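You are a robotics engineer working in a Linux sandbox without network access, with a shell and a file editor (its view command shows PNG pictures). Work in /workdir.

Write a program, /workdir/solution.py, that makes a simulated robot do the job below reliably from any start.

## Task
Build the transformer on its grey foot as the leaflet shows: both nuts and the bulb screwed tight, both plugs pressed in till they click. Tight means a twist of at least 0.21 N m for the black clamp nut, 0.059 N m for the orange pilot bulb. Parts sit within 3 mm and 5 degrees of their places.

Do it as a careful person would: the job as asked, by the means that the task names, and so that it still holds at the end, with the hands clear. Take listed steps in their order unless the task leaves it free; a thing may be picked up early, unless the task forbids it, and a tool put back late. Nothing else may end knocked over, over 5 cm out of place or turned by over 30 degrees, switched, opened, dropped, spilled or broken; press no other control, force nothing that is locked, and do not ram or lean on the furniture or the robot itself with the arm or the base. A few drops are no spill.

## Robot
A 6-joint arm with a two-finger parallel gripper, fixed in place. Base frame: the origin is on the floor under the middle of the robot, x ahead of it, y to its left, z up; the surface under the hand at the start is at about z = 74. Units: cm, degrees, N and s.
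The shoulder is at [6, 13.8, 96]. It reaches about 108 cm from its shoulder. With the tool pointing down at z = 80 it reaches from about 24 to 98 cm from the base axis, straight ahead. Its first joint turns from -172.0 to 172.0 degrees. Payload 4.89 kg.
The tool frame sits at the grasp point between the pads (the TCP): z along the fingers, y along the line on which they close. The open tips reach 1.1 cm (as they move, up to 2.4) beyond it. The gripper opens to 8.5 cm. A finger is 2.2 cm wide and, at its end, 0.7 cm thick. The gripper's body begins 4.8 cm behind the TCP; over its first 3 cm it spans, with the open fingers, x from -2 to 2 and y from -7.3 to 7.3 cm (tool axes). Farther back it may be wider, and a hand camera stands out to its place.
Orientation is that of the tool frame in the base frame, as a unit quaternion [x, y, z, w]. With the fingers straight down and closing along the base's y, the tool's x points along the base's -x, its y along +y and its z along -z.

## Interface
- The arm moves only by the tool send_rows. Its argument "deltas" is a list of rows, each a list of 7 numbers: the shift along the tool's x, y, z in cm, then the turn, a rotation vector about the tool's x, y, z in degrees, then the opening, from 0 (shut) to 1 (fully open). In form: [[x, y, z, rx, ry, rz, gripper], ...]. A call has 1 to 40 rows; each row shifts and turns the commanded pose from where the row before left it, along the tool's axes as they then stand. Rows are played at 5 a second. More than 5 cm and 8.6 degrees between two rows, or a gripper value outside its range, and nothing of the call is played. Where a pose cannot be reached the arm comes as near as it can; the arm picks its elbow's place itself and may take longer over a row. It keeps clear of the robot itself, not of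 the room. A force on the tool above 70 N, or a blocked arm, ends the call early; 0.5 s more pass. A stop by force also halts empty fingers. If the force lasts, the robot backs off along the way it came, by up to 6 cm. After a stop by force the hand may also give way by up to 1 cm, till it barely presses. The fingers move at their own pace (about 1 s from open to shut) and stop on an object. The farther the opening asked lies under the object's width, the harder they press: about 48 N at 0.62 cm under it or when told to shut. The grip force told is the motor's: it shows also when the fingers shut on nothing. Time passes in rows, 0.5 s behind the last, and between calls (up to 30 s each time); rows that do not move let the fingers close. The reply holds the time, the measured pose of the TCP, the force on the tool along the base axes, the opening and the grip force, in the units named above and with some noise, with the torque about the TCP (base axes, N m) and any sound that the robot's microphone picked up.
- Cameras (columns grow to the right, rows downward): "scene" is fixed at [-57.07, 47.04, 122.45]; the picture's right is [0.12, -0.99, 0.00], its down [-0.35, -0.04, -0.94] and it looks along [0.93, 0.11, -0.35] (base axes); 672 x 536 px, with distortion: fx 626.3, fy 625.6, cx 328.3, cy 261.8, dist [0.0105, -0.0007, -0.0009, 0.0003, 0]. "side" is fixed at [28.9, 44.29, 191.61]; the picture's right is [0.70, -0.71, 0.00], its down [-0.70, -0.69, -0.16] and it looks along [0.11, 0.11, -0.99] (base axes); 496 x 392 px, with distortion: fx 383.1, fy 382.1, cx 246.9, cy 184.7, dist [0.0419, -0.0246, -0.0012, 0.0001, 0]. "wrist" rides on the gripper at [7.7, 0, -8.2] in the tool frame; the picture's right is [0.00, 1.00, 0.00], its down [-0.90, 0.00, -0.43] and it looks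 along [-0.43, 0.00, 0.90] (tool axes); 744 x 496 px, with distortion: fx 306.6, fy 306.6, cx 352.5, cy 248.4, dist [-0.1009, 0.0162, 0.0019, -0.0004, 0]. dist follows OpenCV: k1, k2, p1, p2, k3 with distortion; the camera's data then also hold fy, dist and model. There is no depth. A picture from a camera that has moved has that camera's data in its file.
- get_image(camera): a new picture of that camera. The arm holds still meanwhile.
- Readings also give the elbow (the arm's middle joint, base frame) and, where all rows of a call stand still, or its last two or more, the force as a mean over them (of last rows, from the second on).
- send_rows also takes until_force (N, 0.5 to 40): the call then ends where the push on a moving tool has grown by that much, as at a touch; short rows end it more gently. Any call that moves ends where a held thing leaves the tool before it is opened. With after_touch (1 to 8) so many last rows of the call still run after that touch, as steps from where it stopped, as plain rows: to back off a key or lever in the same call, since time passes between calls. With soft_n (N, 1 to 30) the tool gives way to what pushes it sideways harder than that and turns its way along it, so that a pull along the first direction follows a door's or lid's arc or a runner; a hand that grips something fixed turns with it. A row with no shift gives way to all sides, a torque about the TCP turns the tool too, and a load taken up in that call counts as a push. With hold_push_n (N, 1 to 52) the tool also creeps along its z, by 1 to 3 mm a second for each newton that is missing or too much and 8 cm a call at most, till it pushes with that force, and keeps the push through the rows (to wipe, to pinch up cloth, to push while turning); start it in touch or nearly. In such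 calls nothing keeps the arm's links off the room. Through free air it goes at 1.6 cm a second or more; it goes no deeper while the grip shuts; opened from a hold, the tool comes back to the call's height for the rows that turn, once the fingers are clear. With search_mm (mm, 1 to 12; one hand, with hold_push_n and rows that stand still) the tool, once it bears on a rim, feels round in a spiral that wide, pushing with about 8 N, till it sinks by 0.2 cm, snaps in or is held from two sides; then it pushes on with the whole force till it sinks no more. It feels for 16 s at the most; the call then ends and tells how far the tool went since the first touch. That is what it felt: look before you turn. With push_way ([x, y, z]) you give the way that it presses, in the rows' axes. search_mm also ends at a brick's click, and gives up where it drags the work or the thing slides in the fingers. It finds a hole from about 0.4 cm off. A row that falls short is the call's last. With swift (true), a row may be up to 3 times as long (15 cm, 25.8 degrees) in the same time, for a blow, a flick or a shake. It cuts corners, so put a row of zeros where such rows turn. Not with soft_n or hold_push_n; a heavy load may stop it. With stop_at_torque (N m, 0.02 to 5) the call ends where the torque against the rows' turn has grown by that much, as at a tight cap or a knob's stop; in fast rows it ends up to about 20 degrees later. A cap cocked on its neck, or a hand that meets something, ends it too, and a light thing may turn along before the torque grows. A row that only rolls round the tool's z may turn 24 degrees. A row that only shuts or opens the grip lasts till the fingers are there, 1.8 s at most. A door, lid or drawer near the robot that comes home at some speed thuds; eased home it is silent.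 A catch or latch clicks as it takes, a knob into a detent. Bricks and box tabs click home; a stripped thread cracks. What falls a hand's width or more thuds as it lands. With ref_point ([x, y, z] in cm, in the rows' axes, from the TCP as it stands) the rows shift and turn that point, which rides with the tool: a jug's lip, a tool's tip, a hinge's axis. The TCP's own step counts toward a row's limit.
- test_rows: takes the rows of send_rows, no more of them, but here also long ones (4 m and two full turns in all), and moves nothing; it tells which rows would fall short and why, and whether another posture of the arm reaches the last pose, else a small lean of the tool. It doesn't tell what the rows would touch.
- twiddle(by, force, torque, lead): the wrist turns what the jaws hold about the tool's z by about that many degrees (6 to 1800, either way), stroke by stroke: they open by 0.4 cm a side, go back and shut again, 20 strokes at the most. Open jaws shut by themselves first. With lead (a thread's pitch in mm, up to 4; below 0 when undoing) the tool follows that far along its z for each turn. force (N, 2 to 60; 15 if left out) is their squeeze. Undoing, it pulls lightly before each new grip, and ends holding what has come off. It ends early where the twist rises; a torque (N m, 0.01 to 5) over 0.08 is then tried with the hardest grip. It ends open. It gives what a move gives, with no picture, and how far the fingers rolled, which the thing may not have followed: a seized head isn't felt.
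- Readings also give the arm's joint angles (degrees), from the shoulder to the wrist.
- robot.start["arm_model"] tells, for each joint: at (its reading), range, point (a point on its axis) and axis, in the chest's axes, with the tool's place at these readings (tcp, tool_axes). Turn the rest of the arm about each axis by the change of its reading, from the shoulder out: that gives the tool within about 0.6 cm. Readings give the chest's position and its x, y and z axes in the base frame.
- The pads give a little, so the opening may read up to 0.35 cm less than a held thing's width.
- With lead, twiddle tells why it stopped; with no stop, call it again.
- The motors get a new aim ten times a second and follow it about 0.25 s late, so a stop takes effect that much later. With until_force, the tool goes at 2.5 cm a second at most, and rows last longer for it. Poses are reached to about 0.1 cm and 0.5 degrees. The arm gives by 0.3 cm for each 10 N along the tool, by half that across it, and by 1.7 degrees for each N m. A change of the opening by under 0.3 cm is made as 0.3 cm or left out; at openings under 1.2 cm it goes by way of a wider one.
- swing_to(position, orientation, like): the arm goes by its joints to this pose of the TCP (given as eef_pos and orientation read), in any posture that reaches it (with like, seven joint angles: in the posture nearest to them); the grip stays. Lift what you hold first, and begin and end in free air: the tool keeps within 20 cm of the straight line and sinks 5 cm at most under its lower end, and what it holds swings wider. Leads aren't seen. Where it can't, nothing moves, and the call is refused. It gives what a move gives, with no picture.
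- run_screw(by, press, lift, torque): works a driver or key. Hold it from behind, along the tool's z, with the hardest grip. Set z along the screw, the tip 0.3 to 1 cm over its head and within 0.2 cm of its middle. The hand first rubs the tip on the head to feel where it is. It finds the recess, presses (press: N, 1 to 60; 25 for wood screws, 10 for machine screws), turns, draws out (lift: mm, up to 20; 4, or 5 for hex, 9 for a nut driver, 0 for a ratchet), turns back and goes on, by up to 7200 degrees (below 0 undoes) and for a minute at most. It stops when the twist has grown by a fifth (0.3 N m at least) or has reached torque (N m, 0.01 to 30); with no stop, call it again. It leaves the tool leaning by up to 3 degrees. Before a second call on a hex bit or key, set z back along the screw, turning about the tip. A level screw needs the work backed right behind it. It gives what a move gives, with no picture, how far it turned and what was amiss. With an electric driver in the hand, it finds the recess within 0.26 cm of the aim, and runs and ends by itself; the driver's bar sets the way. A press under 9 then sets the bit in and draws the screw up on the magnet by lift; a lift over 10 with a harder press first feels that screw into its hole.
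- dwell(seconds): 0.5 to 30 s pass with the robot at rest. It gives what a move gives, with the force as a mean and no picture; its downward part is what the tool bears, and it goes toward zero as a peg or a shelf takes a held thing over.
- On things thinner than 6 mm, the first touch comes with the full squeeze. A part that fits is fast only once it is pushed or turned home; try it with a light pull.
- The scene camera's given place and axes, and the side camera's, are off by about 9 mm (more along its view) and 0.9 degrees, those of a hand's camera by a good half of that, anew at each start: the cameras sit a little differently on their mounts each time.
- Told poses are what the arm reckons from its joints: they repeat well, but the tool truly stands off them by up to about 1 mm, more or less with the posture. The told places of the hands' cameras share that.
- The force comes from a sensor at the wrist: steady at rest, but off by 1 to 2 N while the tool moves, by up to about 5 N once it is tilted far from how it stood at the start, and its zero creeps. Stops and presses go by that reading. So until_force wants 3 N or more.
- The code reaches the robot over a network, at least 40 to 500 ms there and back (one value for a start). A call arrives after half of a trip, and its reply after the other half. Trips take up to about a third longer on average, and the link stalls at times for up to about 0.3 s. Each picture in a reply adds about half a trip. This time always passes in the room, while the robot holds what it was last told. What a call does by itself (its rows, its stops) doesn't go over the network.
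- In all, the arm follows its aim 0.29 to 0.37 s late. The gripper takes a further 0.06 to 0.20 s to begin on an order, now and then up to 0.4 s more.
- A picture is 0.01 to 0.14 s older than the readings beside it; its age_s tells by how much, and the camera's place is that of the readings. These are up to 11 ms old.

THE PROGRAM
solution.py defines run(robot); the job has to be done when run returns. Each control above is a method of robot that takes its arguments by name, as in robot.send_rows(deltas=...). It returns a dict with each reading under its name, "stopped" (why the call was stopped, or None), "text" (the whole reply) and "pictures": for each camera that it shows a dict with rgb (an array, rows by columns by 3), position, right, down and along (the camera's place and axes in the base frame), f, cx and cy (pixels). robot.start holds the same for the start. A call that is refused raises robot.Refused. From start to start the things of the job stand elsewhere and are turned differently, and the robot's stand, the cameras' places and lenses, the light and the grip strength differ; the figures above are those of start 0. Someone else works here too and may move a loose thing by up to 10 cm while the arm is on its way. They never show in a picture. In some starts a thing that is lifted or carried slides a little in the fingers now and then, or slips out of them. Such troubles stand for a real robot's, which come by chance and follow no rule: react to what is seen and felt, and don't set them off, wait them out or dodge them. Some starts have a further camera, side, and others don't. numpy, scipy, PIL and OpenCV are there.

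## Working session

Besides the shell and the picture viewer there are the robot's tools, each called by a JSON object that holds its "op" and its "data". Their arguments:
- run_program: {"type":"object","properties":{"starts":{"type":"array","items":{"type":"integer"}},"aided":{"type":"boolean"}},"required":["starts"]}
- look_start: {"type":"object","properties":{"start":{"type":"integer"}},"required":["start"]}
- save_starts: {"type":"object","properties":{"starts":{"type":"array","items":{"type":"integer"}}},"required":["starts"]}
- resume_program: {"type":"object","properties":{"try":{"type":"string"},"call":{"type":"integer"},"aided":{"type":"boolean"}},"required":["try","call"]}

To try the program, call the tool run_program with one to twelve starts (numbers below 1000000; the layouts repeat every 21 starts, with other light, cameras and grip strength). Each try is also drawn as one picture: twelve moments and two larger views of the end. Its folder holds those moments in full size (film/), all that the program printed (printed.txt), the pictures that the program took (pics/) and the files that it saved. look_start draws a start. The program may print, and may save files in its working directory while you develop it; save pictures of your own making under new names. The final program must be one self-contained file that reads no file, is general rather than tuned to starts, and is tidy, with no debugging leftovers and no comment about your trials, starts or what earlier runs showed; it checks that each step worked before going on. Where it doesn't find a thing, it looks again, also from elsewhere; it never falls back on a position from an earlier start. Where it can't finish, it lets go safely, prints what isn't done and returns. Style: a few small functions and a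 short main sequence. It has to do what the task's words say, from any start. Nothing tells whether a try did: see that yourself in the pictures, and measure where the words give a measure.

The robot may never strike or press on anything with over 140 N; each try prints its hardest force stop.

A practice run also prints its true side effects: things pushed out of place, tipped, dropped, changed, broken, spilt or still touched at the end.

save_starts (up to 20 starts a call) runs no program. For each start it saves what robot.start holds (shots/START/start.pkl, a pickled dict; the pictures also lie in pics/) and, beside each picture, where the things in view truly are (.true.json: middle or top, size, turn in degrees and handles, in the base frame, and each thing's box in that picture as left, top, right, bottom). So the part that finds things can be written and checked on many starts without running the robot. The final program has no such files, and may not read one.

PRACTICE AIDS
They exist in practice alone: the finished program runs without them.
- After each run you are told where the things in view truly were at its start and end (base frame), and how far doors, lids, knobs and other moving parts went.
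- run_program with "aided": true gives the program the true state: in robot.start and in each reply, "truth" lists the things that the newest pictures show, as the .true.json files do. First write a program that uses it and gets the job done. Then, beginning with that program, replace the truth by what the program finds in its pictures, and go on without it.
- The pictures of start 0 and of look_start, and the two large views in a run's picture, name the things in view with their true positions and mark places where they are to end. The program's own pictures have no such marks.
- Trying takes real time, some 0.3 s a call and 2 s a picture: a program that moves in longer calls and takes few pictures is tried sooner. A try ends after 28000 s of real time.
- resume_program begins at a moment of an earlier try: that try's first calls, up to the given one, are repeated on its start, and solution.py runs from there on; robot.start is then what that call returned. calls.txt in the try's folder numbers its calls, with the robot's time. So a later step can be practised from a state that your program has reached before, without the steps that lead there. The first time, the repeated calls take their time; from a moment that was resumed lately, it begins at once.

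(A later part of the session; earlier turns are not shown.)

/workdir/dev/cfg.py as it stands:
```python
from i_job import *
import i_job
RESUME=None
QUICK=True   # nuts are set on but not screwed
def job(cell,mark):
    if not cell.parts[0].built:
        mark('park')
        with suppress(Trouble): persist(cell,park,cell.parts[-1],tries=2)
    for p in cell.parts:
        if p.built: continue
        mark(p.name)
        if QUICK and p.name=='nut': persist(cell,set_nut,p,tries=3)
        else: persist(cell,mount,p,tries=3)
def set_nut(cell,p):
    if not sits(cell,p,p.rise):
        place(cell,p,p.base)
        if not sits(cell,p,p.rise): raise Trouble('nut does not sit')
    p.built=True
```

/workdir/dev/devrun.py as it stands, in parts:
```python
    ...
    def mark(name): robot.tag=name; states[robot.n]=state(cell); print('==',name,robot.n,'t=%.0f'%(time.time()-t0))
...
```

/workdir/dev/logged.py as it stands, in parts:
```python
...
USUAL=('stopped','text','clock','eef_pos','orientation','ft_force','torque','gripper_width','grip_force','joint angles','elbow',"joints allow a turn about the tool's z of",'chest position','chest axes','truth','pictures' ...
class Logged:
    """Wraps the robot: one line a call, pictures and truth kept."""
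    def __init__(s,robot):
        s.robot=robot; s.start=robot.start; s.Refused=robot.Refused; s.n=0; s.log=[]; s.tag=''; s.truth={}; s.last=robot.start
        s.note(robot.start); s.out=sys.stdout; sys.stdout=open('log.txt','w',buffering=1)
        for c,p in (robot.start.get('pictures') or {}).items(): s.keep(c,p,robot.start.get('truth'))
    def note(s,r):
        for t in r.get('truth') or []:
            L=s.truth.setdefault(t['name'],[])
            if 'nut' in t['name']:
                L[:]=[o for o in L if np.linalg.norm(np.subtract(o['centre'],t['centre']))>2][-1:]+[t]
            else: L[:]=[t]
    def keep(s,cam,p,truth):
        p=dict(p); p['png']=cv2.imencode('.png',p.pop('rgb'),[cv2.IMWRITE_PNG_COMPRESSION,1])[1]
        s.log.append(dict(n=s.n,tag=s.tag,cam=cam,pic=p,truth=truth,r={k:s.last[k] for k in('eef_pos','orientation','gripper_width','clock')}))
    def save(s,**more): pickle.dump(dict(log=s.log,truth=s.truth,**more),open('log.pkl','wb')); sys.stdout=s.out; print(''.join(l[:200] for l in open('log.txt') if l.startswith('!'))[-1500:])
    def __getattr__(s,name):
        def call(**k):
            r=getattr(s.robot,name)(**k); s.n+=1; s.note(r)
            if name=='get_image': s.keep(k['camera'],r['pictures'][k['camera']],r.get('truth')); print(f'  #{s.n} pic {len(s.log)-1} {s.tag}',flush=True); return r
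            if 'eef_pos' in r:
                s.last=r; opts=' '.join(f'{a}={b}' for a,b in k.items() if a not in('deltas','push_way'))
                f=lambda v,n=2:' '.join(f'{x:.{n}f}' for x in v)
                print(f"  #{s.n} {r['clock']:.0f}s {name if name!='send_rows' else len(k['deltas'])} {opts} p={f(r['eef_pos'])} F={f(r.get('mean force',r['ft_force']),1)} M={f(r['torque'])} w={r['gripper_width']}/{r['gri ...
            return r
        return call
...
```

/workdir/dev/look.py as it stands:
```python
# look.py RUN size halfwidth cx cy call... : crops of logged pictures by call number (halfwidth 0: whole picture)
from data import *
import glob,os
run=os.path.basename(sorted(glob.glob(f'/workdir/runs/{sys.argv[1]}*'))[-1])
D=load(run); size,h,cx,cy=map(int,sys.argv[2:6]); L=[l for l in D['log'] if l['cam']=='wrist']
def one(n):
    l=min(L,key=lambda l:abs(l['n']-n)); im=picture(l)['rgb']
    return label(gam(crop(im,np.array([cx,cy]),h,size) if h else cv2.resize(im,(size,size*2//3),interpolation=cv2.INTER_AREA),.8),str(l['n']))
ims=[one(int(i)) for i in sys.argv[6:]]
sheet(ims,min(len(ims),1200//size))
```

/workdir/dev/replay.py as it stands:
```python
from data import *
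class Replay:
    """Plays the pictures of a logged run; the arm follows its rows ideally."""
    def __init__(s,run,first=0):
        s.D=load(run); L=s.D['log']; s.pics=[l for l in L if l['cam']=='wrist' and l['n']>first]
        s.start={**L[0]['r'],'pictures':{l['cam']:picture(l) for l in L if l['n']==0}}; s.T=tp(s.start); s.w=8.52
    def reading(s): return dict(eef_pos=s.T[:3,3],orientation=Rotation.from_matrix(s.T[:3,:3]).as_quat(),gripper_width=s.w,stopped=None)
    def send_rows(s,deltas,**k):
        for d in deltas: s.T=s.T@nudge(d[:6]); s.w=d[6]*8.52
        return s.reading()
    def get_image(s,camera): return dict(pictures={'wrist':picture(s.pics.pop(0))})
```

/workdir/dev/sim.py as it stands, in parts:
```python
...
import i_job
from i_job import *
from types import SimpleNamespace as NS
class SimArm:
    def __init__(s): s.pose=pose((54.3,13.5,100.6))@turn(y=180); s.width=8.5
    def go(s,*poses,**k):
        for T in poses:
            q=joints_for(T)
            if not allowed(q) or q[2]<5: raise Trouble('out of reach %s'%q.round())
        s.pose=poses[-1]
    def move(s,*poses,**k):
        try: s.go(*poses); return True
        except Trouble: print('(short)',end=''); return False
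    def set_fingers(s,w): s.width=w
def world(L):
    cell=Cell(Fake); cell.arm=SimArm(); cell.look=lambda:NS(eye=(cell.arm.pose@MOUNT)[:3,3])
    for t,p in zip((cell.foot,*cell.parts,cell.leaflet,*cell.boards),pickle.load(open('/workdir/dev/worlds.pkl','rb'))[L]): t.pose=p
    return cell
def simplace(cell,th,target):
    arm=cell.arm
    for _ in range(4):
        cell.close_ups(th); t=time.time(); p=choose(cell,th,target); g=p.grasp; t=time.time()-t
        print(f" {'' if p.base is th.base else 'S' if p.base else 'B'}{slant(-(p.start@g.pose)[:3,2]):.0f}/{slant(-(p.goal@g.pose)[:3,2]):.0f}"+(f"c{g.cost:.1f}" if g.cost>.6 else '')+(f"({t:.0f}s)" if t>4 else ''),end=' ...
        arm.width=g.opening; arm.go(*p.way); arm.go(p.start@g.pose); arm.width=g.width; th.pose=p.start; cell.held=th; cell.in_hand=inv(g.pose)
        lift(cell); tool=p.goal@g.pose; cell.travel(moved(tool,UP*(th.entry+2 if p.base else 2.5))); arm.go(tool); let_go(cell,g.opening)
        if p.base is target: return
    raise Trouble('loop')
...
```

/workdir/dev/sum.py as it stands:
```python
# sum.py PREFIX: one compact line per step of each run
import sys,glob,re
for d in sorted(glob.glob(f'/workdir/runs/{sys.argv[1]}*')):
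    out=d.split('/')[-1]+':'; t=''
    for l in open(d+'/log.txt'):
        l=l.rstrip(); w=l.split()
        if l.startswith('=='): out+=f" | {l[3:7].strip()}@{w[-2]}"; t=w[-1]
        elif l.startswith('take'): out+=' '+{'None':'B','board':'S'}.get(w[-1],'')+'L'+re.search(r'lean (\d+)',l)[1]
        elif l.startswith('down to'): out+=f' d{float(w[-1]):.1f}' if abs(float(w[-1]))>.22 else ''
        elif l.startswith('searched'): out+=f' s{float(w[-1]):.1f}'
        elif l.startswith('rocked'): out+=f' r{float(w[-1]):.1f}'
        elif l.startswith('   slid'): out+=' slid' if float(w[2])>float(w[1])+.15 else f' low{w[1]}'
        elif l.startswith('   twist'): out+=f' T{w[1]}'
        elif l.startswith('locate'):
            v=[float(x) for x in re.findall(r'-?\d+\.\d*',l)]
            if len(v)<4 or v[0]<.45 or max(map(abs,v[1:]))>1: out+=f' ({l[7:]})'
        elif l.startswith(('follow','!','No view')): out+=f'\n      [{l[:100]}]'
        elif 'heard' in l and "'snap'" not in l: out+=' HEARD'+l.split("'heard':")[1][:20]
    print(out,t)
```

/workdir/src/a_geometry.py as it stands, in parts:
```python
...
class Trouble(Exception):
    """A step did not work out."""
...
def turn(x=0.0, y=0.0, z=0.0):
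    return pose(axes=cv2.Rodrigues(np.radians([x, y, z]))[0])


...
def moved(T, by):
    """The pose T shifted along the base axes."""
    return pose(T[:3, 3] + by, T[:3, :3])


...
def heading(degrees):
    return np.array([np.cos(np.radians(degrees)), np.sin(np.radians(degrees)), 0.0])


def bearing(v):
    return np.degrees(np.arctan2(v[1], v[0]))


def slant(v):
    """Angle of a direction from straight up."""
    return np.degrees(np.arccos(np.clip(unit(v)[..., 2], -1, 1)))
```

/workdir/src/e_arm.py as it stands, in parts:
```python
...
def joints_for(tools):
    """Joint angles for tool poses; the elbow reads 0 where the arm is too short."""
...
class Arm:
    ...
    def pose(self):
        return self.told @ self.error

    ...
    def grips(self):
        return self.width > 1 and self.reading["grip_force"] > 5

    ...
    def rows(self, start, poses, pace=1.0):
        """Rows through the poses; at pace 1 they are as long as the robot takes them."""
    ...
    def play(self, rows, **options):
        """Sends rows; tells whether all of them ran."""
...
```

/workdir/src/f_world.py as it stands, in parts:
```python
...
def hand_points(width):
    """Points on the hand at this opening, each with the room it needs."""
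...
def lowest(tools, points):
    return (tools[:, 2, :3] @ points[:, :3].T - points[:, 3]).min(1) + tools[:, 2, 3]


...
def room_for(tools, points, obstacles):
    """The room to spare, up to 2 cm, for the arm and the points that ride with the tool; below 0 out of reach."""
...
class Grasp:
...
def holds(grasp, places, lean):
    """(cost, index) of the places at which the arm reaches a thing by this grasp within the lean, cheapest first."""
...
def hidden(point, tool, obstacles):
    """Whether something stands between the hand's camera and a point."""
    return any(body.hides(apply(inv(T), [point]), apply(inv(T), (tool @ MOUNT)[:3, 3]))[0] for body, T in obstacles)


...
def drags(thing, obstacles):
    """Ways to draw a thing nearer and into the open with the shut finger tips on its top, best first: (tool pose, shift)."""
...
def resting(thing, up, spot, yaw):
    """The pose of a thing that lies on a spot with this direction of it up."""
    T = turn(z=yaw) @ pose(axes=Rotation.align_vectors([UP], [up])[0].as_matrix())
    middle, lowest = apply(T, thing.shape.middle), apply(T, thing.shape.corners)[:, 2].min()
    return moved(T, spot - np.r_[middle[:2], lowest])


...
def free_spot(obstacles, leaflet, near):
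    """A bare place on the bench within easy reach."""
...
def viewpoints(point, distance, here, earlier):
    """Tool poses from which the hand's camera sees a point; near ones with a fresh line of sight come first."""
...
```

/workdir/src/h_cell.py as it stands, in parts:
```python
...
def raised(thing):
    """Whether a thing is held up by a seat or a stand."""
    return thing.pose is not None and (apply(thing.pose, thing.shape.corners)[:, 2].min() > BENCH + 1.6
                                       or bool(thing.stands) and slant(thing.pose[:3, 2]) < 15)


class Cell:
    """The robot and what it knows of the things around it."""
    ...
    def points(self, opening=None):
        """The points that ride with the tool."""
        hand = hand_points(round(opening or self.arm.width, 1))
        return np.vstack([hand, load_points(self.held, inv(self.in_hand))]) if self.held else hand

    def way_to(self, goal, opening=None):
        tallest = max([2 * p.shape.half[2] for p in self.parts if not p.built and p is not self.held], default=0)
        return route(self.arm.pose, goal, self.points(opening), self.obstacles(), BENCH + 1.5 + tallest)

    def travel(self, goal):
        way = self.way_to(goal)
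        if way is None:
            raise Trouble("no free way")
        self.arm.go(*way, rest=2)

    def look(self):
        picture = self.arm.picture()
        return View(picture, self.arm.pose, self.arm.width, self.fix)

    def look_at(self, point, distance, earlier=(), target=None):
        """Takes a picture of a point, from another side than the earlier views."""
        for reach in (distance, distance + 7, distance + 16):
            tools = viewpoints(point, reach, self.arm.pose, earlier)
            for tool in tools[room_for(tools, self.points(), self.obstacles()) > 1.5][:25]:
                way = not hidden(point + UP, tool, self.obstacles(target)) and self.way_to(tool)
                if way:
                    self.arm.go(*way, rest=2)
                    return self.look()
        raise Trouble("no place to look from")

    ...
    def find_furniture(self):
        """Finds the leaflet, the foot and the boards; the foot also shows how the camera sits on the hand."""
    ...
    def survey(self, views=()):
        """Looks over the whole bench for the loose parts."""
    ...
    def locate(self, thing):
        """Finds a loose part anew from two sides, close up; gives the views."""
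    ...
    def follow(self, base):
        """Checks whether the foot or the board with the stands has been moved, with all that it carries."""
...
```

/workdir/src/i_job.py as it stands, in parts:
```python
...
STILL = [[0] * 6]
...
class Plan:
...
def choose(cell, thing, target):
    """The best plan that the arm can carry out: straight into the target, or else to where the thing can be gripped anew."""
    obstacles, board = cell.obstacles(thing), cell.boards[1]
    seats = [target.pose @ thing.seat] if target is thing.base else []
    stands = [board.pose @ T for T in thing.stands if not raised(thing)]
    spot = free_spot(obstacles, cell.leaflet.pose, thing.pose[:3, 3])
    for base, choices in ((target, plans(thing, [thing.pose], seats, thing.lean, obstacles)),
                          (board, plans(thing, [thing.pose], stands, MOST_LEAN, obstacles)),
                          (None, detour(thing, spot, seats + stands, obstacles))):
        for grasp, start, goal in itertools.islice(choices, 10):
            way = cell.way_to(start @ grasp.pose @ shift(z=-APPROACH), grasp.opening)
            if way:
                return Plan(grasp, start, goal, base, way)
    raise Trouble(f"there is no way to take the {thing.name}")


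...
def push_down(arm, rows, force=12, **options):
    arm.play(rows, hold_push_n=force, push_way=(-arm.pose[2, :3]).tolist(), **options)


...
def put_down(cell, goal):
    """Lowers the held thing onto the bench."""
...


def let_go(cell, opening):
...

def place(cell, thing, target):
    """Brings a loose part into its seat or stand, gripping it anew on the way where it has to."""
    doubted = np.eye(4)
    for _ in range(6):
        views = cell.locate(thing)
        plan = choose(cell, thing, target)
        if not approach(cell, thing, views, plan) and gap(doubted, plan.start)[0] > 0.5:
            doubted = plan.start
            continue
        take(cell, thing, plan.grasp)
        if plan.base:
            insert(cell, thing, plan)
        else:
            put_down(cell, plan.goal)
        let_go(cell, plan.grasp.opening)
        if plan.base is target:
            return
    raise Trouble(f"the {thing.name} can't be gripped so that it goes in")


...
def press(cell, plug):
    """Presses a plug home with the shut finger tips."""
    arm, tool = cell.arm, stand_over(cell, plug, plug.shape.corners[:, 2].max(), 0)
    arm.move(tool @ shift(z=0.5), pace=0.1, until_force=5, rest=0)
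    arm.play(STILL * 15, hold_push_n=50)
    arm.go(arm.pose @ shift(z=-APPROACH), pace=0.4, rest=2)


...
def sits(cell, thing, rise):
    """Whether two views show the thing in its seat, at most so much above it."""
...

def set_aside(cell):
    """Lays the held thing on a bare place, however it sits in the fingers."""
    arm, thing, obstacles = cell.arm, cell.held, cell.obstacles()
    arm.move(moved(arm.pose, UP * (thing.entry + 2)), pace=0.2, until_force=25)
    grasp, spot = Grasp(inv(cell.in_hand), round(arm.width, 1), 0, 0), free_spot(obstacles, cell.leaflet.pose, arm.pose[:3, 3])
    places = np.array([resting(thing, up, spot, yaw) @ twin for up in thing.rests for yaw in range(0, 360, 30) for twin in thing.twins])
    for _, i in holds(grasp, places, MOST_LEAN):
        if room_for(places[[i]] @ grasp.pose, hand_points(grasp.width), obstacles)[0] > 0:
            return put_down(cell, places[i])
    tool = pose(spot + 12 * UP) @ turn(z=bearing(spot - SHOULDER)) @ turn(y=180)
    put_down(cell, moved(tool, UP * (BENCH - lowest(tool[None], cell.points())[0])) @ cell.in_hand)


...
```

```bash
cd /workdir && python - <<'EOF'
def sub(path, a, b):
    s=open(path).read(); assert s.count(a)==1,(path,a,s.count(a)); open(path,'w').write(s.replace(a,b))
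sub('src/h_cell.py','''        hand = hand_points(round(opening or self.arm.width, 1))
''','''        hand = hand_points(round(self.arm.width if opening is None else opening, 1))
''')
sub('src/h_cell.py','''        for reach in (distance, distance + 7, distance + 16):
            tools = viewpoints(point, reach, self.arm.pose, earlier)
            for tool in tools[room_for(tools, self.points(), self.obstacles()) > 1.5][:25]:
                way = not hidden(point + UP, tool, self.obstacles(target)) and self.way_to(tool)
''','''        point = np.r_[point[:2], max(point[2], BENCH + 0.5)]
        for farther, blockers in (*((farther, self.obstacles(target)) for farther in (0, 7, 16)), (7, ())):
            tools = viewpoints(point, distance + farther, self.arm.pose, earlier)
            for tool in tools[room_for(tools, self.points(), self.obstacles()) > 1.5][:25]:
                way = not hidden(point + UP, tool, blockers) and self.way_to(tool)
''')
J='src/i_job.py'
sub(J,'''    """The best plan that the arm can carry out: straight into the target, or else to where the thing can be gripped anew."""''',
'''    """The best plan that the arm can carry out, if any: straight into the target, or else to where the thing can be gripped anew."""''')
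sub(J,'''                return Plan(grasp, start, goal, base, way)
    raise Trouble(f"there is no way to take the {thing.name}")
''','''                return Plan(grasp, start, goal, base, way)
''')
sub(J,'''def place(cell, thing, target):''','''def drag(cell, thing):
    """Draws a thing that can't be gripped where it lies to a better place."""
    arm = cell.arm
    for tool, by in itertools.islice(drags(thing, cell.obstacles(thing)), 20 * (not raised(thing))):
        way = cell.way_to(moved(tool, 2 * UP), 0)
        if way:
            break
    else:
        raise Trouble(f"there is no way to take the {thing.name}")
    print("drag", thing.name, by, "lean", slant(-tool[:3, 2]).round(), joints_for(tool).round(), room_for(tool[None], hand_points(0), cell.obstacles(thing)))
    arm.set_fingers(0)
    arm.go(*way, rest=2)
    cell.look()
    arm.move(moved(tool, -0.6 * UP), pace=0.1, until_force=4, rest=0)
    push_down(arm, STILL * 2 + arm.rows(arm.pose, [moved(arm.pose, by)], 0.08) + STILL, 7)
    arm.go(moved(arm.pose, 3 * UP), pace=0.2, rest=2)
    thing.pose = moved(thing.pose, by)


def place(cell, thing, target):''')
sub(J,'''    for _ in range(6):
        views = cell.locate(thing)
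        plan = choose(cell, thing, target)
''','''    for _ in range(8):
        views = cell.locate(thing)
        plan = choose(cell, thing, target)
        if not plan:
            drag(cell, thing)
            continue
''')
sub(J,'''    """Presses a plug home with the shut finger tips."""''','''    """Presses a plug with the shut finger tips, ever harder, till it clicks."""''')
sub(J,'''    arm.play(STILL * 15, hold_push_n=50)
''','''    for force in (16, 28, 40, 52):
        arm.play(STILL * 10, hold_push_n=force)
        if "snap" in str(arm.reading.get("heard")):
            break
''')
s=open(J).read()
a=s.index('def set_aside(cell):')
s=s[:a]+'''def draw_back(cell, rise):
    """Lifts the hand out of a tight place, and then on to where it has more room."""
    arm = cell.arm
    arm.move(moved(arm.pose, rise * UP), pace=0.2, until_force=25)
    inward = bearing(SHOULDER - arm.pose[:3, 3])
    tools = np.array([moved(arm.pose, up * UP + pull * heading(inward + way))
                      for up in (0, 4) for pull in (0, 4) for way in (0, -60, 60)])
    arm.move(tools[room_for(tools, cell.points(), cell.obstacles()).argmax()], pace=0.2, until_force=10)


def set_aside(cell):
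    """Lays the held thing on a bare place, however it sits in the fingers."""
    arm, thing, obstacles = cell.arm, cell.held, cell.obstacles()
    draw_back(cell, thing.entry + 2)
    grasp, spot = Grasp(inv(cell.in_hand), round(arm.width, 1), 0, 0), free_spot(obstacles, cell.leaflet.pose, arm.pose[:3, 3])
    places = np.array([resting(thing, up, spot, yaw) @ twin for up in thing.rests for yaw in range(0, 360, 30) for twin in thing.twins])
    for _, i in holds(grasp, places, MOST_LEAN):
        if room_for(places[[i]] @ grasp.pose, hand_points(grasp.width), obstacles)[0] > 0:
            return put_down(cell, places[i])
    tool = pose(spot + 12 * UP) @ turn(z=bearing(spot - SHOULDER)) @ turn(y=180)
    put_down(cell, moved(tool, UP * (BENCH - lowest(tool[None], cell.points())[0])) @ cell.in_hand)


def recover(cell):
    """Empties the hand and draws it back after a step has failed."""
    arm, thing = cell.arm, cell.held
    if thing and arm.grips():
        try:
            set_aside(cell)
        except Trouble:
            arm.move(moved(arm.pose, UP * (BENCH - arm.pose[2, 3])), pace=0.1, until_force=6, rest=0)
    if thing and not arm.grips():
        cell.held, thing.pose = None, resting(thing, thing.rests[0], np.r_[arm.pose[:2, 3], BENCH], 0)
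    let_go(cell, min(arm.width + 1.2 * arm.grips(), OPEN))
    draw_back(cell, 1)


def park(cell, bulb):
    """Stands the bulb in its stand, where it can't roll away."""
    if not raised(bulb):
        place(cell, bulb, cell.boards[1])
    cell.locate(bulb)
    if not raised(bulb):
        raise Trouble("the bulb is not in its stand")


def persist(cell, step, thing, tries=6):
    """Tries a step until it has worked; after a failure it looks at what may have changed. Tells whether it has."""
    for thing.failures in range(tries):
        try:
            if thing.failures:
                cell.follow(cell.foot)
                if thing.stands:
                    cell.follow(cell.boards[1])
            if thing.failures in (2, 4):
                cell.survey()
            step(cell, thing)
            return True
        except Trouble as trouble:
            print(f"! Trouble: {trouble}.")
            recover(cell)
    return False


def run(robot):
    cell = Cell(robot)
    home = cell.arm.pose
    try:
        cell.survey(cell.find_furniture())
        persist(cell, park, cell.parts[-1], tries=3)
        all(persist(cell, mount, thing) for thing in cell.parts)
        cell.travel(home)
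    except (Trouble, robot.Refused) as trouble:
        print(f"Stopped: {trouble}.")
        recover(cell)
    missing = [part.name for part in cell.parts if not part.built]
    print(f"Not mounted: {', '.join(missing)}." if missing else "The transformer is built.")
'''
open(J,'w').write(s)
sub('dev/logged.py','''w={r['gripper_width']}/{r['grip_force']:.0f}",''','''w={r['gripper_width']}/{r['grip_force']:.0f}"+(f" q3={r['joint angles'][3]}/{q3(r):.1f}" if r['joint angles'][3]<35 else ''),''')
sub('dev/logged.py','class Logged:','''def q3(r):
    from e_arm import joints_for,pose,Rotation
    return joints_for(pose(r['eef_pos'],Rotation.from_quat(r['orientation']).as_matrix()))[2]
class Logged:''')
sub('dev/sim.py','''t=time.time(); p=choose(cell,th,target); g=p.grasp; t=time.time()-t
''','''t=time.time(); p=choose(cell,th,target); t=time.time()-t
        if not p:
            for tool,by in drags(th,cell.obstacles(th)): break
            else: raise Trouble('no drag')
            print(' DRAG%.1f(%.0fs)'%(room_for(tool[None],hand_points(0),cell.obstacles(th))[0],t),end=''); th.pose=moved(th.pose,by); continue
        g=p.grasp
''')
sub('dev/sum.py',"        elif l.startswith('searched')","        elif l.startswith('drag'): out+=' DRAG'\n        elif l.startswith('searched')")
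open('dev/cfg.py','w').write('''from i_job import *
import i_job
RESUME=('021_start2',217)
QUICK=True   # nuts are set on but not screwed
def job(cell,mark):
    if not cell.parts[0].built or not raised(cell.parts[-1]):
        mark('park')
        persist(cell,park,cell.parts[-1],tries=2)
    for p in cell.parts:
        if p.built: continue
        mark(p.name)
        if not persist(cell,set_nut if QUICK and p.name=='nut' else mount,p,tries=3): print('! GAVE UP',p.name); break
def set_nut(cell,p):
    if not sits(cell,p,p.rise):
        place(cell,p,p.base)
        if not sits(cell,p,p.rise): raise Trouble('nut does not sit')
    p.built=True
''')
EOF
cd dev && OMP_NUM_THREADS=1 python sim.py 2 3 17
```

```text
L2 |park B2/0c1.0(20s) S60/30c0.7 |core 0/0 |blue 1/0 |red  9/0 |yoke 0/0 |sadd 6/0 |bar 18/0 |nut 0/0 |nut DRAG-0.5(5s) DRAG0.7(5s) DRAG0.5(5s) B18/7c1.5(5s) !! loop |plug 45/45c3.0 |hold 27/45c3.0 |bulb 15/15
L3 |park B1/7(33s) S52/37c0.8 |core 0/0 |blue 0/0 |red  0/0 |yoke 0/0 |sadd 19/0c1.5 |bar 2/0 |nut 1/0 |nut 7/8 |plug 51/45c1.5 |hold DRAG1.5(6s) B28/30c0.7 60/30c1.5 |bulb 7/8
L17 |park S36/52c1.5(15s) |core B37/52c1.1 0/0 |blue B7/8(7s) 0/0 |red  0/0 |yoke 7/0 |sadd 2/0 |bar 3/0 |nut B33/45c1.4 0/0 |nut DRAG0.3(8s) 38/37c3.0 |plug 45/45c1.5 |hold B1/0(7s) 45/45c1.5 |bulb 0/0
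```

{"op": "resume_program", "data": {"try": "runs/021_start2", "call": 217}}

```text
start 2: the program ran to its end; ended at 809 s after 151 calls; force stops 0; side effects: none; picture: runs/022_start2/film.png
truly, at the start (base frame, cm): transformer foot middle [73.4, 28.5, 81.3], turned -32.0 degrees; iron core middle [46.7, 33.3, 78.8], turned 41.0 degrees; blue coil middle [51.3, 16.9, 76.6], turned 155.0 degrees; red coil middle [86.3, -14.3, 77.3], turned -161.0 degrees; iron yoke middle [63.2, 41.5, 75.0], turned -158.0 degrees; rubber saddle middle [28.4, 55.2, 74.7], turned -26.0 degrees; clamp bar middle [53.1, 55.5, 76.2], turned -44.0 degrees; black clamp nut middle [63.8, 15.5, 74.8], turned -157.0 degrees; black clamp nut middle [109.2, 25.4, 74.8], turned -169.0 degrees; yellow link plug middle [64.2, 0.7, 74.9], turned -108.0 degrees; white bulb holder middle [82.8, 2.2, 75.1], turned 66.0 degrees; orange pilot bulb middle [87.2, -4.6, 75.8], turned 36.0 degrees; left transformer parts board middle [44.7, 46.9, 74.8], turned -44.0 degrees
truly, at the end (base frame, cm): transformer foot middle [73.4, 28.5, 81.3], turned -32.0 degrees; iron core middle [73.9, 29.3, 79.7], turned -32.0 degrees; blue coil middle [69.9, 29.6, 80.4], turned -32.0 degrees; red coil middle [75.8, 25.9, 80.4], turned -33.0 degrees; iron yoke middle [74.0, 29.4, 84.6], turned 147.0 degrees; rubber saddle middle [73.9, 29.5, 85.5], turned -33.0 degrees; clamp bar middle [73.9, 29.4, 86.7], turned -32.0 degrees; black clamp nut middle [67.0, 33.7, 88.8], turned 167.0 degrees; black clamp nut middle [109.2, 26.0, 74.8], turned -164.0 degrees; yellow link plug middle [64.2, 0.7, 74.9], turned -108.0 degrees; white bulb holder middle [77.8, 3.2, 74.9], turned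 84.0 degrees; orange pilot bulb middle [94.4, -12.3, 76.7], turned -80.0 degrees; right transformer parts board middle [92.7, -1.9, 75.2], turned -35.0 degrees; transformer leaflet middle [89.0, 43.1, 87.3], turned -44.0 degrees
! Trouble: there is no way to take the nut.
! Trouble: there is no way to take the nut.
! Trouble: there is no way to take the nut.
! GAVE UP nut
```

```bash
cd /workdir && python dev/sum.py 022; grep -v " pic " runs/022_start2/log.txt | cut -c1-220 | sed -n '/^drag/,$p' | head -90
```

```text
022_start2: | park@217 BL9 (bulb 0.62 [-3.12 -0.61  0.04]) (bulb 0.89 [ 0.11 -1.12 -0.83]) DRAG (bulb 0.87 [-1.56 -2.59  0.77]) SL62 slid d0.6 s-0.5 | nut@274 DRAG (nut 1.02 [4.83 1.25 0.02]) DRAG (nut 1.0 [4.81 1.16 0.08]) DRAG (nut 1.07 [4.8  1.83 0.01])
      [! Trouble: there is no way to take the nut.]
      [! Trouble: there is no way to take the nut.]
      [! Trouble: there is no way to take the nut.]
      [! GAVE UP nut] | end@368 t=442
drag bulb [ 1.93 -0.52  0.  ] lean 0.0 [  1.  23. 126. 149.  90.  29.] [0.92]
  #241 524s 2  p=48.18 6.09 90.01 F=0.7 -0.7 -1.0 M=0.17 0.04 0.06 w=0.0/35  
  #242 528s 14  p=52.71 13.86 79.38 F=-0.2 0.0 0.3 M=-0.02 -0.04 0.00 w=0.0/36  
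  #244 530s 6 until_force=4 p=52.78 13.86 77.30 F=0.2 0.3 2.2 M=-0.05 0.01 0.01 w=0.0/35 stopped in row 6: touch 
  #245 533s 9 hold_push_n=7 p=54.73 13.37 76.51 F=-0.5 0.3 0.6 M=-0.06 -0.06 0.00 w=0.0/36  
  #246 534s 6  p=54.68 13.37 79.53 F=-0.2 0.2 0.1 M=-0.06 0.00 0.00 w=0.0/35  
  #247 536s 4  p=56.06 13.17 83.98 F=-0.1 0.4 0.2 M=-0.09 0.00 -0.01 w=0.0/36  
  #249 539s 10  p=58.30 13.14 83.36 F=-0.8 0.1 0.7 M=-0.03 -0.14 0.04 w=0.0/36  
locate bulb 0.87 [-1.56 -2.59  0.77]
  #251 542s 5  p=52.92 12.67 92.85 F=-0.3 0.2 0.7 M=-0.05 0.07 -0.02 w=0.0/36  
  #253 544s 10  p=47.93 2.26 89.85 F=0.7 -0.9 -0.8 M=0.16 0.07 0.08 w=0.0/35  
locate bulb 0.87 [ 0.04 -0.04 -0.11]
  #255 548s 2  p=47.93 2.27 89.85 F=0.9 -0.7 -0.9 M=0.13 0.07 0.08 w=3.47/0  
  #256 550s 7  p=52.90 4.52 78.69 F=0.6 -1.4 -1.8 M=0.23 0.04 0.10 w=3.47/0  
take bulb shift [0.05 2.14] [0.79 0.81] lean 62.0 grasp [1.68 0.   3.61] [ 0. -1.  0.] [-0.5   0.   -0.87] 3.4 board
  #258 552s 3  p=53.08 6.29 77.90 F=0.5 -1.8 -1.4 M=0.25 -0.01 0.04 w=3.47/0  
  #259 554s 3 until_force=8 p=53.20 8.99 76.47 F=0.5 -2.0 -1.5 M=0.27 0.02 0.09 w=3.47/0  
  #260 556s 2  p=53.21 8.98 76.48 F=0.4 -2.1 -1.3 M=0.34 0.03 0.11 w=1.77/16  
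  #261 557s 3  p=53.20 8.99 78.91 F=0.2 -1.3 -1.9 M=0.30 0.02 0.04 w=1.77/17  
  #262 562s 21  p=98.62 -10.79 82.18 F=1.1 -0.5 1.4 M=0.02 0.22 0.00 w=1.77/17  
   slid? 0.32 0.79
   held [-0.22  0.01  0.4 ] [ 0.02  7.87 -0.01] 0.79
      base [0.58 0.03 0.01] [-0.03 -0.04 -0.31] 0.54
  #264 565s 6  p=98.23 -10.50 80.65 F=1.2 -0.8 1.8 M=0.06 0.27 0.03 w=1.77/16  
   held [-0.01  0.01 -0.01] [ 0.01 -0.01 -0.01] 0.78
      base [0.04 0.   0.02] [ 0.   -0.06 -0.02] 0.51
  #266 567s 3  p=98.32 -10.50 80.36 F=1.0 -0.8 1.8 M=0.03 0.27 0.02 w=1.77/17  
  #267 569s 11 until_force=7 p=98.28 -10.52 79.31 F=1.0 -1.0 2.0 M=0.06 0.21 0.05 w=1.77/17 stopped in row 9: touch 
down to 0.58
  #268 577s 3 hold_push_n=12 search_mm=3 p=98.09 -10.88 78.17 F=0.8 -0.9 8.8 M=0.09 0.28 0.04 w=1.77/17 stopped in row 3: it sank and bears again, or is held from two sides {'the tool went since the first touch': [-0.17,
searched to -0.52
  #269 578s 2  p=98.09 -10.88 78.17 F=1.3 -1.1 1.7 M=0.09 0.29 0.03 w=3.44/0  
  #270 580s 5  p=95.13 -10.59 82.13 F=1.1 -1.1 1.4 M=0.08 0.30 0.01 w=3.44/0  
  #271 583s 9  p=99.63 -7.76 85.44 F=0.1 -0.5 1.3 M=0.08 0.10 -0.03 w=3.44/0 q3=32.5/32.6  
  #273 586s 10  p=97.94 -11.97 85.55 F=0.3 0.2 -0.3 M=-0.02 0.03 -0.03 w=3.44/0  
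locate bulb 0.72 [-0.81  0.16  0.18]
== nut 274 t=167
  #275 589s 10  p=100.17 22.02 87.16 F=1.0 -0.8 0.9 M=0.14 0.25 0.15 w=3.44/0  
  #277 592s 10  p=104.36 15.66 86.32 F=0.7 -0.5 -1.1 M=0.13 0.03 0.04 w=3.44/0 q3=23.0/23.0  
locate nut 1.1 [-0.25  0.11  0.18]
drag nut [-4.83 -1.29  0.  ] lean 60.0 [   1.   89.   24.  170.   66. -135.] [-0.33]
  #279 600s 2  p=104.36 15.67 86.31 F=0.6 -0.8 -1.1 M=0.16 0.05 0.07 w=0.0/36 q3=23.1/23.0  
  #280 604s 12  p=108.30 24.19 79.86 F=1.6 -2.5 0.7 M=0.13 0.15 0.34 w=0.0/35 q3=26.5/26.5  
  #282 606s 6 until_force=4 p=108.53 24.27 79.14 F=0.0 -2.4 -2.1 M=0.21 -0.12 0.25 w=0.0/36 q3=23.1/23.9  {'the forearm leant on something, up to 59 N': '', 'hardest press of base, trunk or arm so far': '49 N'}
  #283 606s 17 hold_push_n=7 p=108.73 24.20 79.54 F=1.3 -2.2 0.1 M=0.09 0.12 0.28 w=0.0/35 q3=22.9/23.1 stopped in row 1: the arm was blocked (forearm on something outside) {'the forearm leant on something, up to 56 N': 
  #284 608s 6  p=108.71 24.25 82.16 F=1.7 -2.3 0.3 M=0.10 0.14 0.29 w=0.0/36 q3=25.9/25.7  {'the forearm leant on something, up to 17 N': '', 'hardest press of base, trunk or arm so far': '49 N', 'stops so far': 1}
  #285 610s 7  p=100.18 19.64 82.04 F=0.2 -0.9 -1.3 M=0.14 0.03 0.04 w=0.0/36  {'hardest press of base, trunk or arm so far': '49 N', 'stops so far': 1}
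  #287 617s 29  p=102.04 17.93 81.66 F=0.4 -0.8 -1.1 M=0.17 0.00 0.09 w=0.0/36  {'hardest press of base, trunk or arm so far': '49 N', 'stops so far': 1}
locate nut 1.02 [4.83 1.25 0.02]
  #289 620s 6  p=103.21 17.05 89.54 F=0.6 -0.8 -1.2 M=0.13 0.02 0.07 w=0.0/36 q3=28.5/28.4  {'hardest press of base, trunk or arm so far': '49 N', 'stops so far': 1}
  #291 622s 8  p=99.04 23.76 89.58 F=1.0 -1.3 0.7 M=0.04 0.18 0.07 w=0.0/36  {'hardest press of base, trunk or arm so far': '49 N', 'stops so far': 1}
locate nut 0.63 [ 0.04  0.12 -0.09]
drag nut [-4.83 -1.29  0.  ] lean 60.0 [   1.   89.   25.  170.   66. -135.] [-0.3]
  #293 629s 2  p=99.04 23.76 89.58 F=1.4 -1.0 0.6 M=0.07 0.20 0.09 w=0.0/35  {'hardest press of base, trunk or arm so far': '49 N', 'stops so far': 1}
  #294 638s 40  p=108.32 24.36 79.83 F=1.6 -2.2 0.3 M=0.11 0.16 0.32 w=0.0/36 q3=26.1/26.1  {'hardest press of base, trunk or arm so far': '49 N', 'stops so far': 1}
  #296 640s 6 until_force=4 p=108.50 24.32 78.87 F=1.5 -2.4 0.4 M=0.09 0.18 0.29 w=0.0/35 q3=23.8/23.7 stopped in row 6: the arm was blocked (forearm on something outside) {'the forearm leant on something, up to 57 N': '
  #297 644s 17 hold_push_n=7 p=106.58 23.72 79.75 F=1.4 -2.6 0.1 M=0.12 0.14 0.32 w=0.0/35 stopped in row 11: the arm was blocked (forearm on something outside) {'the forearm leant on something, up to 76 N': '', 'hardest
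  #298 646s 6  p=106.58 23.74 82.73 F=1.7 -2.3 0.1 M=0.09 0.14 0.29 w=0.0/35  {'hardest press of base, trunk or arm so far': '73 N', 'stops so far': 3}
  #299 648s 7  p=100.28 19.69 82.01 F=0.3 -0.7 -1.6 M=0.15 0.02 0.08 w=0.0/35  {'hardest press of base, trunk or arm so far': '73 N', 'stops so far': 3}
  #301 655s 29  p=102.09 18.02 81.57 F=0.5 -0.9 -1.1 M=0.13 0.02 0.06 w=0.0/36  {'hardest press of base, trunk or arm so far': '73 N', 'stops so far': 3}
locate nut 1.0 [4.81 1.16 0.08]
  #303 657s 6  p=103.16 17.04 89.51 F=0.6 -0.7 -1.1 M=0.13 0.03 0.05 w=0.0/35 q3=27.8/27.8  {'hardest press of base, trunk or arm so far': '73 N', 'stops so far': 3}
  #305 660s 8  p=99.13 23.82 89.62 F=1.0 -1.4 0.7 M=0.07 0.22 0.07 w=0.0/35  {'hardest press of base, trunk or arm so far': '73 N', 'stops so far': 3}
locate nut 1.07 [ 0.02  0.1  -0.02]
drag nut [-4.83 -1.29  0.  ] lean 60.0 [   0.   89.   24.  170.   66. -135.] [-0.29]
  #307 667s 2  p=99.13 23.82 89.61 F=1.1 -1.2 0.6 M=0.08 0.20 0.08 w=0.0/35  {'hardest press of base, trunk or arm so far': '73 N', 'stops so far': 3}
  #308 676s 40  p=108.46 24.19 79.89 F=1.5 -1.9 0.5 M=0.03 0.19 0.26 w=0.0/35 q3=25.4/25.3  {'hardest press of base, trunk or arm so far': '73 N', 'stops so far': 3}
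  #310 678s 6 until_force=4 p=108.31 24.11 77.66 F=1.4 -1.7 1.5 M=0.03 0.22 0.26 w=0.0/36 q3=24.0/24.0 stopped in row 6: touch {'hardest press of base, trunk or arm so far': '73 N', 'stops so far': 3}
  #311 682s 17 hold_push_n=7 p=105.58 23.18 79.23 F=1.3 -1.7 -0.6 M=0.10 0.06 0.22 w=0.0/35 stopped in row 14: the arm was blocked (forearm on something outside) {'the forearm leant on something, up to 78 N': '', 'hardes
  #312 684s 6  p=105.55 23.17 82.25 F=1.3 -2.2 -0.2 M=0.13 0.11 0.29 w=0.0/35  {'hardest press of base, trunk or arm so far': '77 N', 'stops so far': 4}
  #313 686s 7  p=100.29 19.71 82.01 F=0.1 -0.4 -1.5 M=0.17 0.00 0.05 w=0.0/35  {'hardest press of base, trunk or arm so far': '77 N', 'stops so far': 4}
  #315 693s 29  p=102.16 18.00 81.61 F=0.5 -0.5 -1.2 M=0.12 0.06 0.05 w=0.0/36  {'hardest press of base, trunk or arm so far': '77 N', 'stops so far': 4}
locate nut 1.07 [4.8  1.83 0.01]
  #317 696s 6  p=103.21 17.64 89.56 F=0.5 -0.6 -1.4 M=0.12 0.00 0.04 w=0.0/36 q3=27.4/27.6  {'hardest press of base, trunk or arm so far': '77 N', 'stops so far': 4}
  #319 698s 8  p=99.10 24.37 89.63 F=0.9 -1.3 0.5 M=0.07 0.16 0.09 w=0.0/35  {'hardest press of base, trunk or arm so far': '77 N', 'stops so far': 4}
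locate nut 0.77 [ 0.05  0.1  -0.07]
! Trouble: there is no way to take the nut.
  #321 711s 2  p=99.11 24.36 89.60 F=1.4 -0.8 0.4 M=0.05 0.20 0.08 w=0.0/35  {'hardest press of base, trunk or arm so far': '77 N', 'stops so far': 4}
  #322 713s 5  p=96.00 23.60 93.39 F=0.9 -0.8 0.2 M=0.06 0.18 0.07 w=0.0/36  {'hardest press of base, trunk or arm so far': '77 N', 'stops so far': 4}
  #323 714s 3 until_force=25 p=96.05 23.59 94.40 F=1.4 -0.9 0.4 M=0.04 0.21 0.08 w=0.0/35  {'hardest press of base, trunk or arm so far': '77 N', 'stops so far': 4}
  #324 715s 2 until_force=10 p=96.04 23.59 94.40 F=1.1 -1.0 0.2 M=0.07 0.14 0.08 w=0.0/35  {'hardest press of base, trunk or arm so far': '77 N', 'stops so far': 4}
  #325 718s 9  p=69.30 18.46 98.24 F=-0.3 -0.6 -1.4 M=0.22 0.04 0.06 w=0.0/35  {'hardest press of base, trunk or arm so far': '77 N', 'stops so far': 4}
  #327 721s 13  p=65.15 27.44 99.69 F=0.4 -0.2 -0.1 M=0.01 0.05 -0.01 w=0.0/35  {'hardest press of base, trunk or arm so far': '77 N', 'stops so far': 4}
  #329 724s 9  p=66.18 16.56 95.83 F=0.2 -0.3 -1.2 M=0.12 0.03 0.04 w=0.0/35  {'hardest press of base, trunk or arm so far': '77 N', 'stops so far': 4}
  #331 728s 15  p=104.02 18.37 87.58 F=0.9 -0.5 -0.9 M=0.11 0.00 0.05 w=0.0/35 q3=23.3/23.3  {'hardest press of base, trunk or arm so far': '77 N', 'stops so far': 4}
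  #333 732s 17  p=98.63 23.36 86.44 F=1.1 -0.8 0.5 M=0.03 0.18 0.06 w=0.0/35  {'hardest press of base, trunk or arm so far': '77 N', 'stops so far': 4}
locate nut 0.78 [-0.05 -0.03  0.04]
! Trouble: there is no way to take the nut.
  #335 746s 2  p=98.63 23.36 86.44 F=1.1 -0.8 0.4 M=0.04 0.16 0.07 w=0.0/36  {'hardest press of base, trunk or arm so far': '77 N', 'stops so far': 4}
  #336 747s 5  p=95.52 22.57 90.25 F=0.9 -0.8 0.4 M=0.03 0.26 0.05 w=0.0/36  {'hardest press of base, trunk or arm so far': '77 N', 'stops so far': 4}
```

```bash
cd /workdir && sed -n '1,40p' runs/022_start2/log.txt | cut -c1-170; cd dev && python look.py 022_start2 400 110 370 250 240 243 263 265 272 274
```

```text
== park 217 t=0
  #218 456s 13  p=88.73 -4.58 85.45 F=0.1 -0.0 0.5 M=-0.03 -0.01 0.01 w=4.5/0  
  #219 pic 1 park
  #220 461s 17  p=86.67 -3.32 85.28 F=0.3 0.2 0.5 M=-0.05 0.03 0.00 w=4.5/0  
  #221 pic 2 park
locate bulb 1.29 [-0.02  0.    0.  ]
  #222 485s 2  p=86.67 -3.32 85.27 F=0.2 0.2 0.3 M=-0.04 0.08 0.02 w=5.15/0  
  #223 488s 13  p=86.88 -4.76 82.63 F=0.2 0.2 0.5 M=-0.09 0.03 -0.01 w=5.15/0  
  #224 pic 3 park
take bulb shift [0.02 2.79] [0.84 0.67] lean 9.0 grasp [-1.54  0.98  1.77] [ 0.  0. -1.] [ 0.97 -0.26  0.  ] 5.2 None
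  #225 490s 3  p=87.04 -4.71 80.59 F=0.4 0.5 0.4 M=-0.07 0.07 0.01 w=5.15/0  
  #226 492s 3 until_force=8 p=87.40 -4.46 77.66 F=0.4 0.1 0.4 M=-0.07 0.06 0.01 w=5.15/0  
  #227 494s 2  p=87.40 -4.47 77.67 F=0.3 0.2 0.5 M=-0.05 0.05 0.00 w=3.56/17  
  #228 495s 3  p=87.38 -4.48 80.11 F=0.2 0.4 -0.2 M=-0.08 0.04 -0.02 w=3.56/17  
  #229 498s 12  p=56.55 15.85 79.04 F=0.1 0.3 0.3 M=-0.05 0.02 0.03 w=3.56/17  
  #230 501s 10 until_force=5 p=56.40 15.67 76.68 F=-0.1 -0.2 0.7 M=0.02 0.00 -0.01 w=3.56/16 stopped in row 9: touch 
  #231 502s 2  p=56.41 15.67 76.68 F=-0.0 0.2 0.8 M=-0.02 0.03 0.01 w=5.15/0  
  #232 504s 5  p=56.69 15.67 81.70 F=-0.4 0.6 0.2 M=-0.04 -0.04 0.00 w=5.15/0  
  #233 505s 4  p=57.06 15.42 84.41 F=-0.2 0.5 0.3 M=-0.09 0.03 -0.02 w=5.15/0  
  #234 pic 4 park
  #235 508s 10  p=59.41 15.54 83.83 F=-1.1 0.2 0.5 M=-0.06 -0.20 0.05 w=5.15/0  
  #236 pic 5 park
locate bulb 0.62 [-3.12 -0.61  0.04]
  #237 511s 5  p=52.22 16.85 92.77 F=-0.5 0.4 0.7 M=-0.05 0.03 -0.03 w=5.15/0  
  #238 pic 6 park
  #239 514s 10  p=48.18 6.08 90.01 F=0.6 -0.8 -0.8 M=0.13 0.07 0.08 w=5.15/0  
  #240 pic 7 park
locate bulb 0.89 [ 0.11 -1.12 -0.83]
drag bulb [ 1.93 -0.52  0.  ] lean 0.0 [  1.  23. 126. 149.  90.  29.] [0.92]
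  #241 524s 2  p=48.18 6.09 90.01 F=0.7 -0.7 -1.0 M=0.17 0.04 0.06 w=0.0/35  
  #242 528s 14  p=52.71 13.86 79.38 F=-0.2 0.0 0.3 M=-0.02 -0.04 0.00 w=0.0/36  
  #243 pic 8 park
  #244 530s 6 until_force=4 p=52.78 13.86 77.30 F=0.2 0.3 2.2 M=-0.05 0.01 0.01 w=0.0/35 stopped in row 6: touch 
  #245 533s 9 hold_push_n=7 p=54.73 13.37 76.51 F=-0.5 0.3 0.6 M=-0.06 -0.06 0.00 w=0.0/36  
  #246 534s 6  p=54.68 13.37 79.53 F=-0.2 0.2 0.1 M=-0.06 0.00 0.00 w=0.0/35  
  #247 536s 4  p=56.06 13.17 83.98 F=-0.1 0.4 0.2 M=-0.09 0.00 -0.01 w=0.0/36  
  #248 pic 9 park
  #249 539s 10  p=58.30 13.14 83.36 F=-0.8 0.1 0.7 M=-0.03 -0.14 0.04 w=0.0/36  
  #250 pic 10 park
locate bulb 0.87 [-1.56 -2.59  0.77]
```

View /workdir/v/a.png

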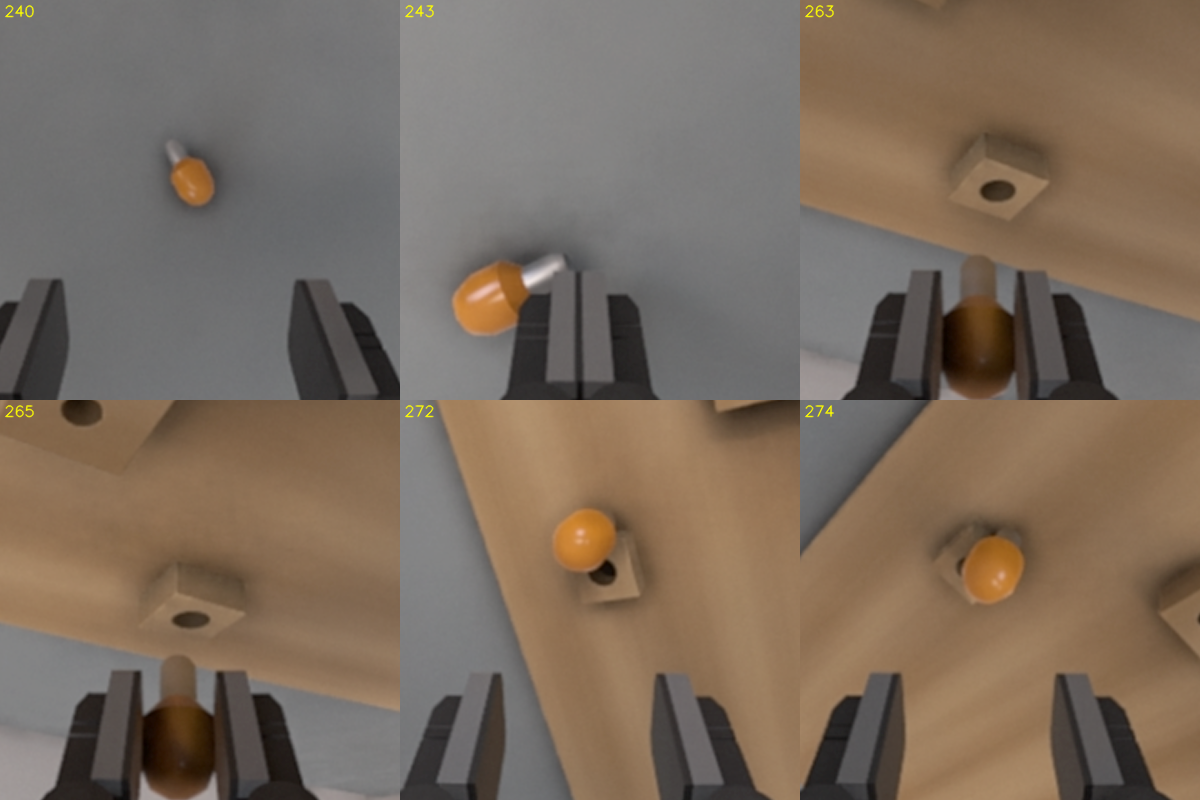

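```bash
cd /workdir/dev && cat data.py t_held.py | head -60; sed -n '/take bulb.*board/,/== nut/p' ../runs/022_start2/log.txt | cut -c1-330 | grep -E "#26[78]"
```

```text
import sys; sys.path.insert(0,'/workdir/dev')
from logged import *
from h_cell import *
from world import NAMES,rough
from show import sheet,gam,crop
FULL=['007_start1','007_start17',*[f'008_start{s}' for s in(3,5,9,11,13,16,18)]]
PART=[f'008_start{s}' for s in(2,4,12,19,20)]
def load(run): return pickle.load(open(f'/workdir/runs/{run}/log.pkl','rb'))
def tp(r): return pose(r['eef_pos'],Rotation.from_quat(r['orientation']).as_matrix())
def view(l,fix=np.eye(4)): return View(picture(l),tp(l['r']),l['r']['gripper_width'],fix)
def views(D,tag,fix=np.eye(4)): return [view(l,fix) for l in D['log'] if l['tag']==tag and l['cam']=='wrist']
class Fake:
    start={'eef_pos':[50,0,100],'orientation':[0,1,0,0],'gripper_width':8.5}
def truth_of(D,cell):
    out={}; nuts=list(D['truth'].get('black clamp nut',[]))
    for th in [cell.foot,*cell.parts,cell.leaflet,*cell.boards]:
        name=NAMES.get(th.name) or ('left' if th is cell.boards[0] else 'right')+' transformer parts board'
        L=([nuts.pop()] if nuts else []) if th.name=='nut' else D['truth'].get(name,[])
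        if L: out[th]=L[0]
    return out
def draw(items,v,size=400,h=None,g=.8,at=None):
    U=[v.pixels(apply(T,S.edge[S.outline(apply(inv(T),v.eye))])) for S,T in items]; u=U[0]
    c=(u.min(0)+u.max(0))/2 if at is None else at; h=h or np.ptp(u,axis=0).max()*.65
    im=gam(crop(v.rgb,c,h,size),g)
    for u,col in zip(U,[(0,255,0),(255,0,255),(0,255,255),(255,255,0)]*5):
        for p in (u-c)*size/(2*h)+size/2:
            if np.abs(p).max()<3000: cv2.circle(im,(int(p[0]*8),int(p[1]*8)),5,col,-1,cv2.LINE_AA,3)
    return im
def label(im,t): cv2.putText(im,t,(4,16),0,.5,(255,255,0),1,cv2.LINE_AA); return im
def euler(T): return Rotation.from_matrix(T[:3,:3]).as_euler('ZYX',degrees=True)
from replay import *
from devrun import *
def plugm(b,*more,rims=(),X=1.8,Y=.9,top=1.8,tip=((0.19,-1.1),(0.09,-1.4))):
    pins=[("steel",lathe((0.19,0),*tip,x=x,sides=12)) for x in(-.95,.95)]
    return Shape([('white',block(X,Y,(0,top),b)),*pins,*more],rims,step=.15)
sock=(("brass", lathe((0.8, 1.8), (0.8, 2.8))),)
for run,n,k,idx,side in (('016_start18',259,9,range(7,13),1),):
    D=load(run); cell=Cell(Fake); restore(cell,D['states'][n]); th=cell.parts[k]
    G=pose((0,1.61,2.51),np.c_[np.cross((side,0,0),(0,-.7071,-.7071)),(side,0,0),(0,-.7071,-.7071)])
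    for name,S in (('old',th.shape),*((f'b{b}',plugm(b,*sock,rims=[(ring(.5,2.8),UP)])) for b in(.1,.15,.2))):
        print(name)
        for i in idx:
            v=view(D['log'][i],cell.fix); tool=camera_pose(D['log'][i]['pic'])@inv(np.mean(cell.arm.mounts,axis=0)); v.tool=tool; v.hand=(v.hand[0],tool)
            T0=tool@inv(G); T,sh,_=fit(S,T0,[v],(.3,.05,.3,.5,8,.5),(),(6,4,3,2,1.5,1.5,1.5),tool[:3,:3])
            d=inv(T0)@T; print('  ',i,'tips',apply(d,(0,0,-1.4)),'mid',apply(d,(0,0,.9))-(0,0,.9),turn_between(np.eye(4),d),round(sh,2))
  #267 569s 11 until_force=7 p=98.28 -10.52 79.31 F=1.0 -1.0 2.0 M=0.06 0.21 0.05 w=1.77/17 stopped in row 9: touch 
  #268 577s 3 hold_push_n=12 search_mm=3 p=98.09 -10.88 78.17 F=0.8 -0.9 8.8 M=0.09 0.28 0.04 w=1.77/17 stopped in row 3: it sank and bears again, or is held from two sides {'the tool went since the first touch': [-0.17, -0.35, -1.1]}
```

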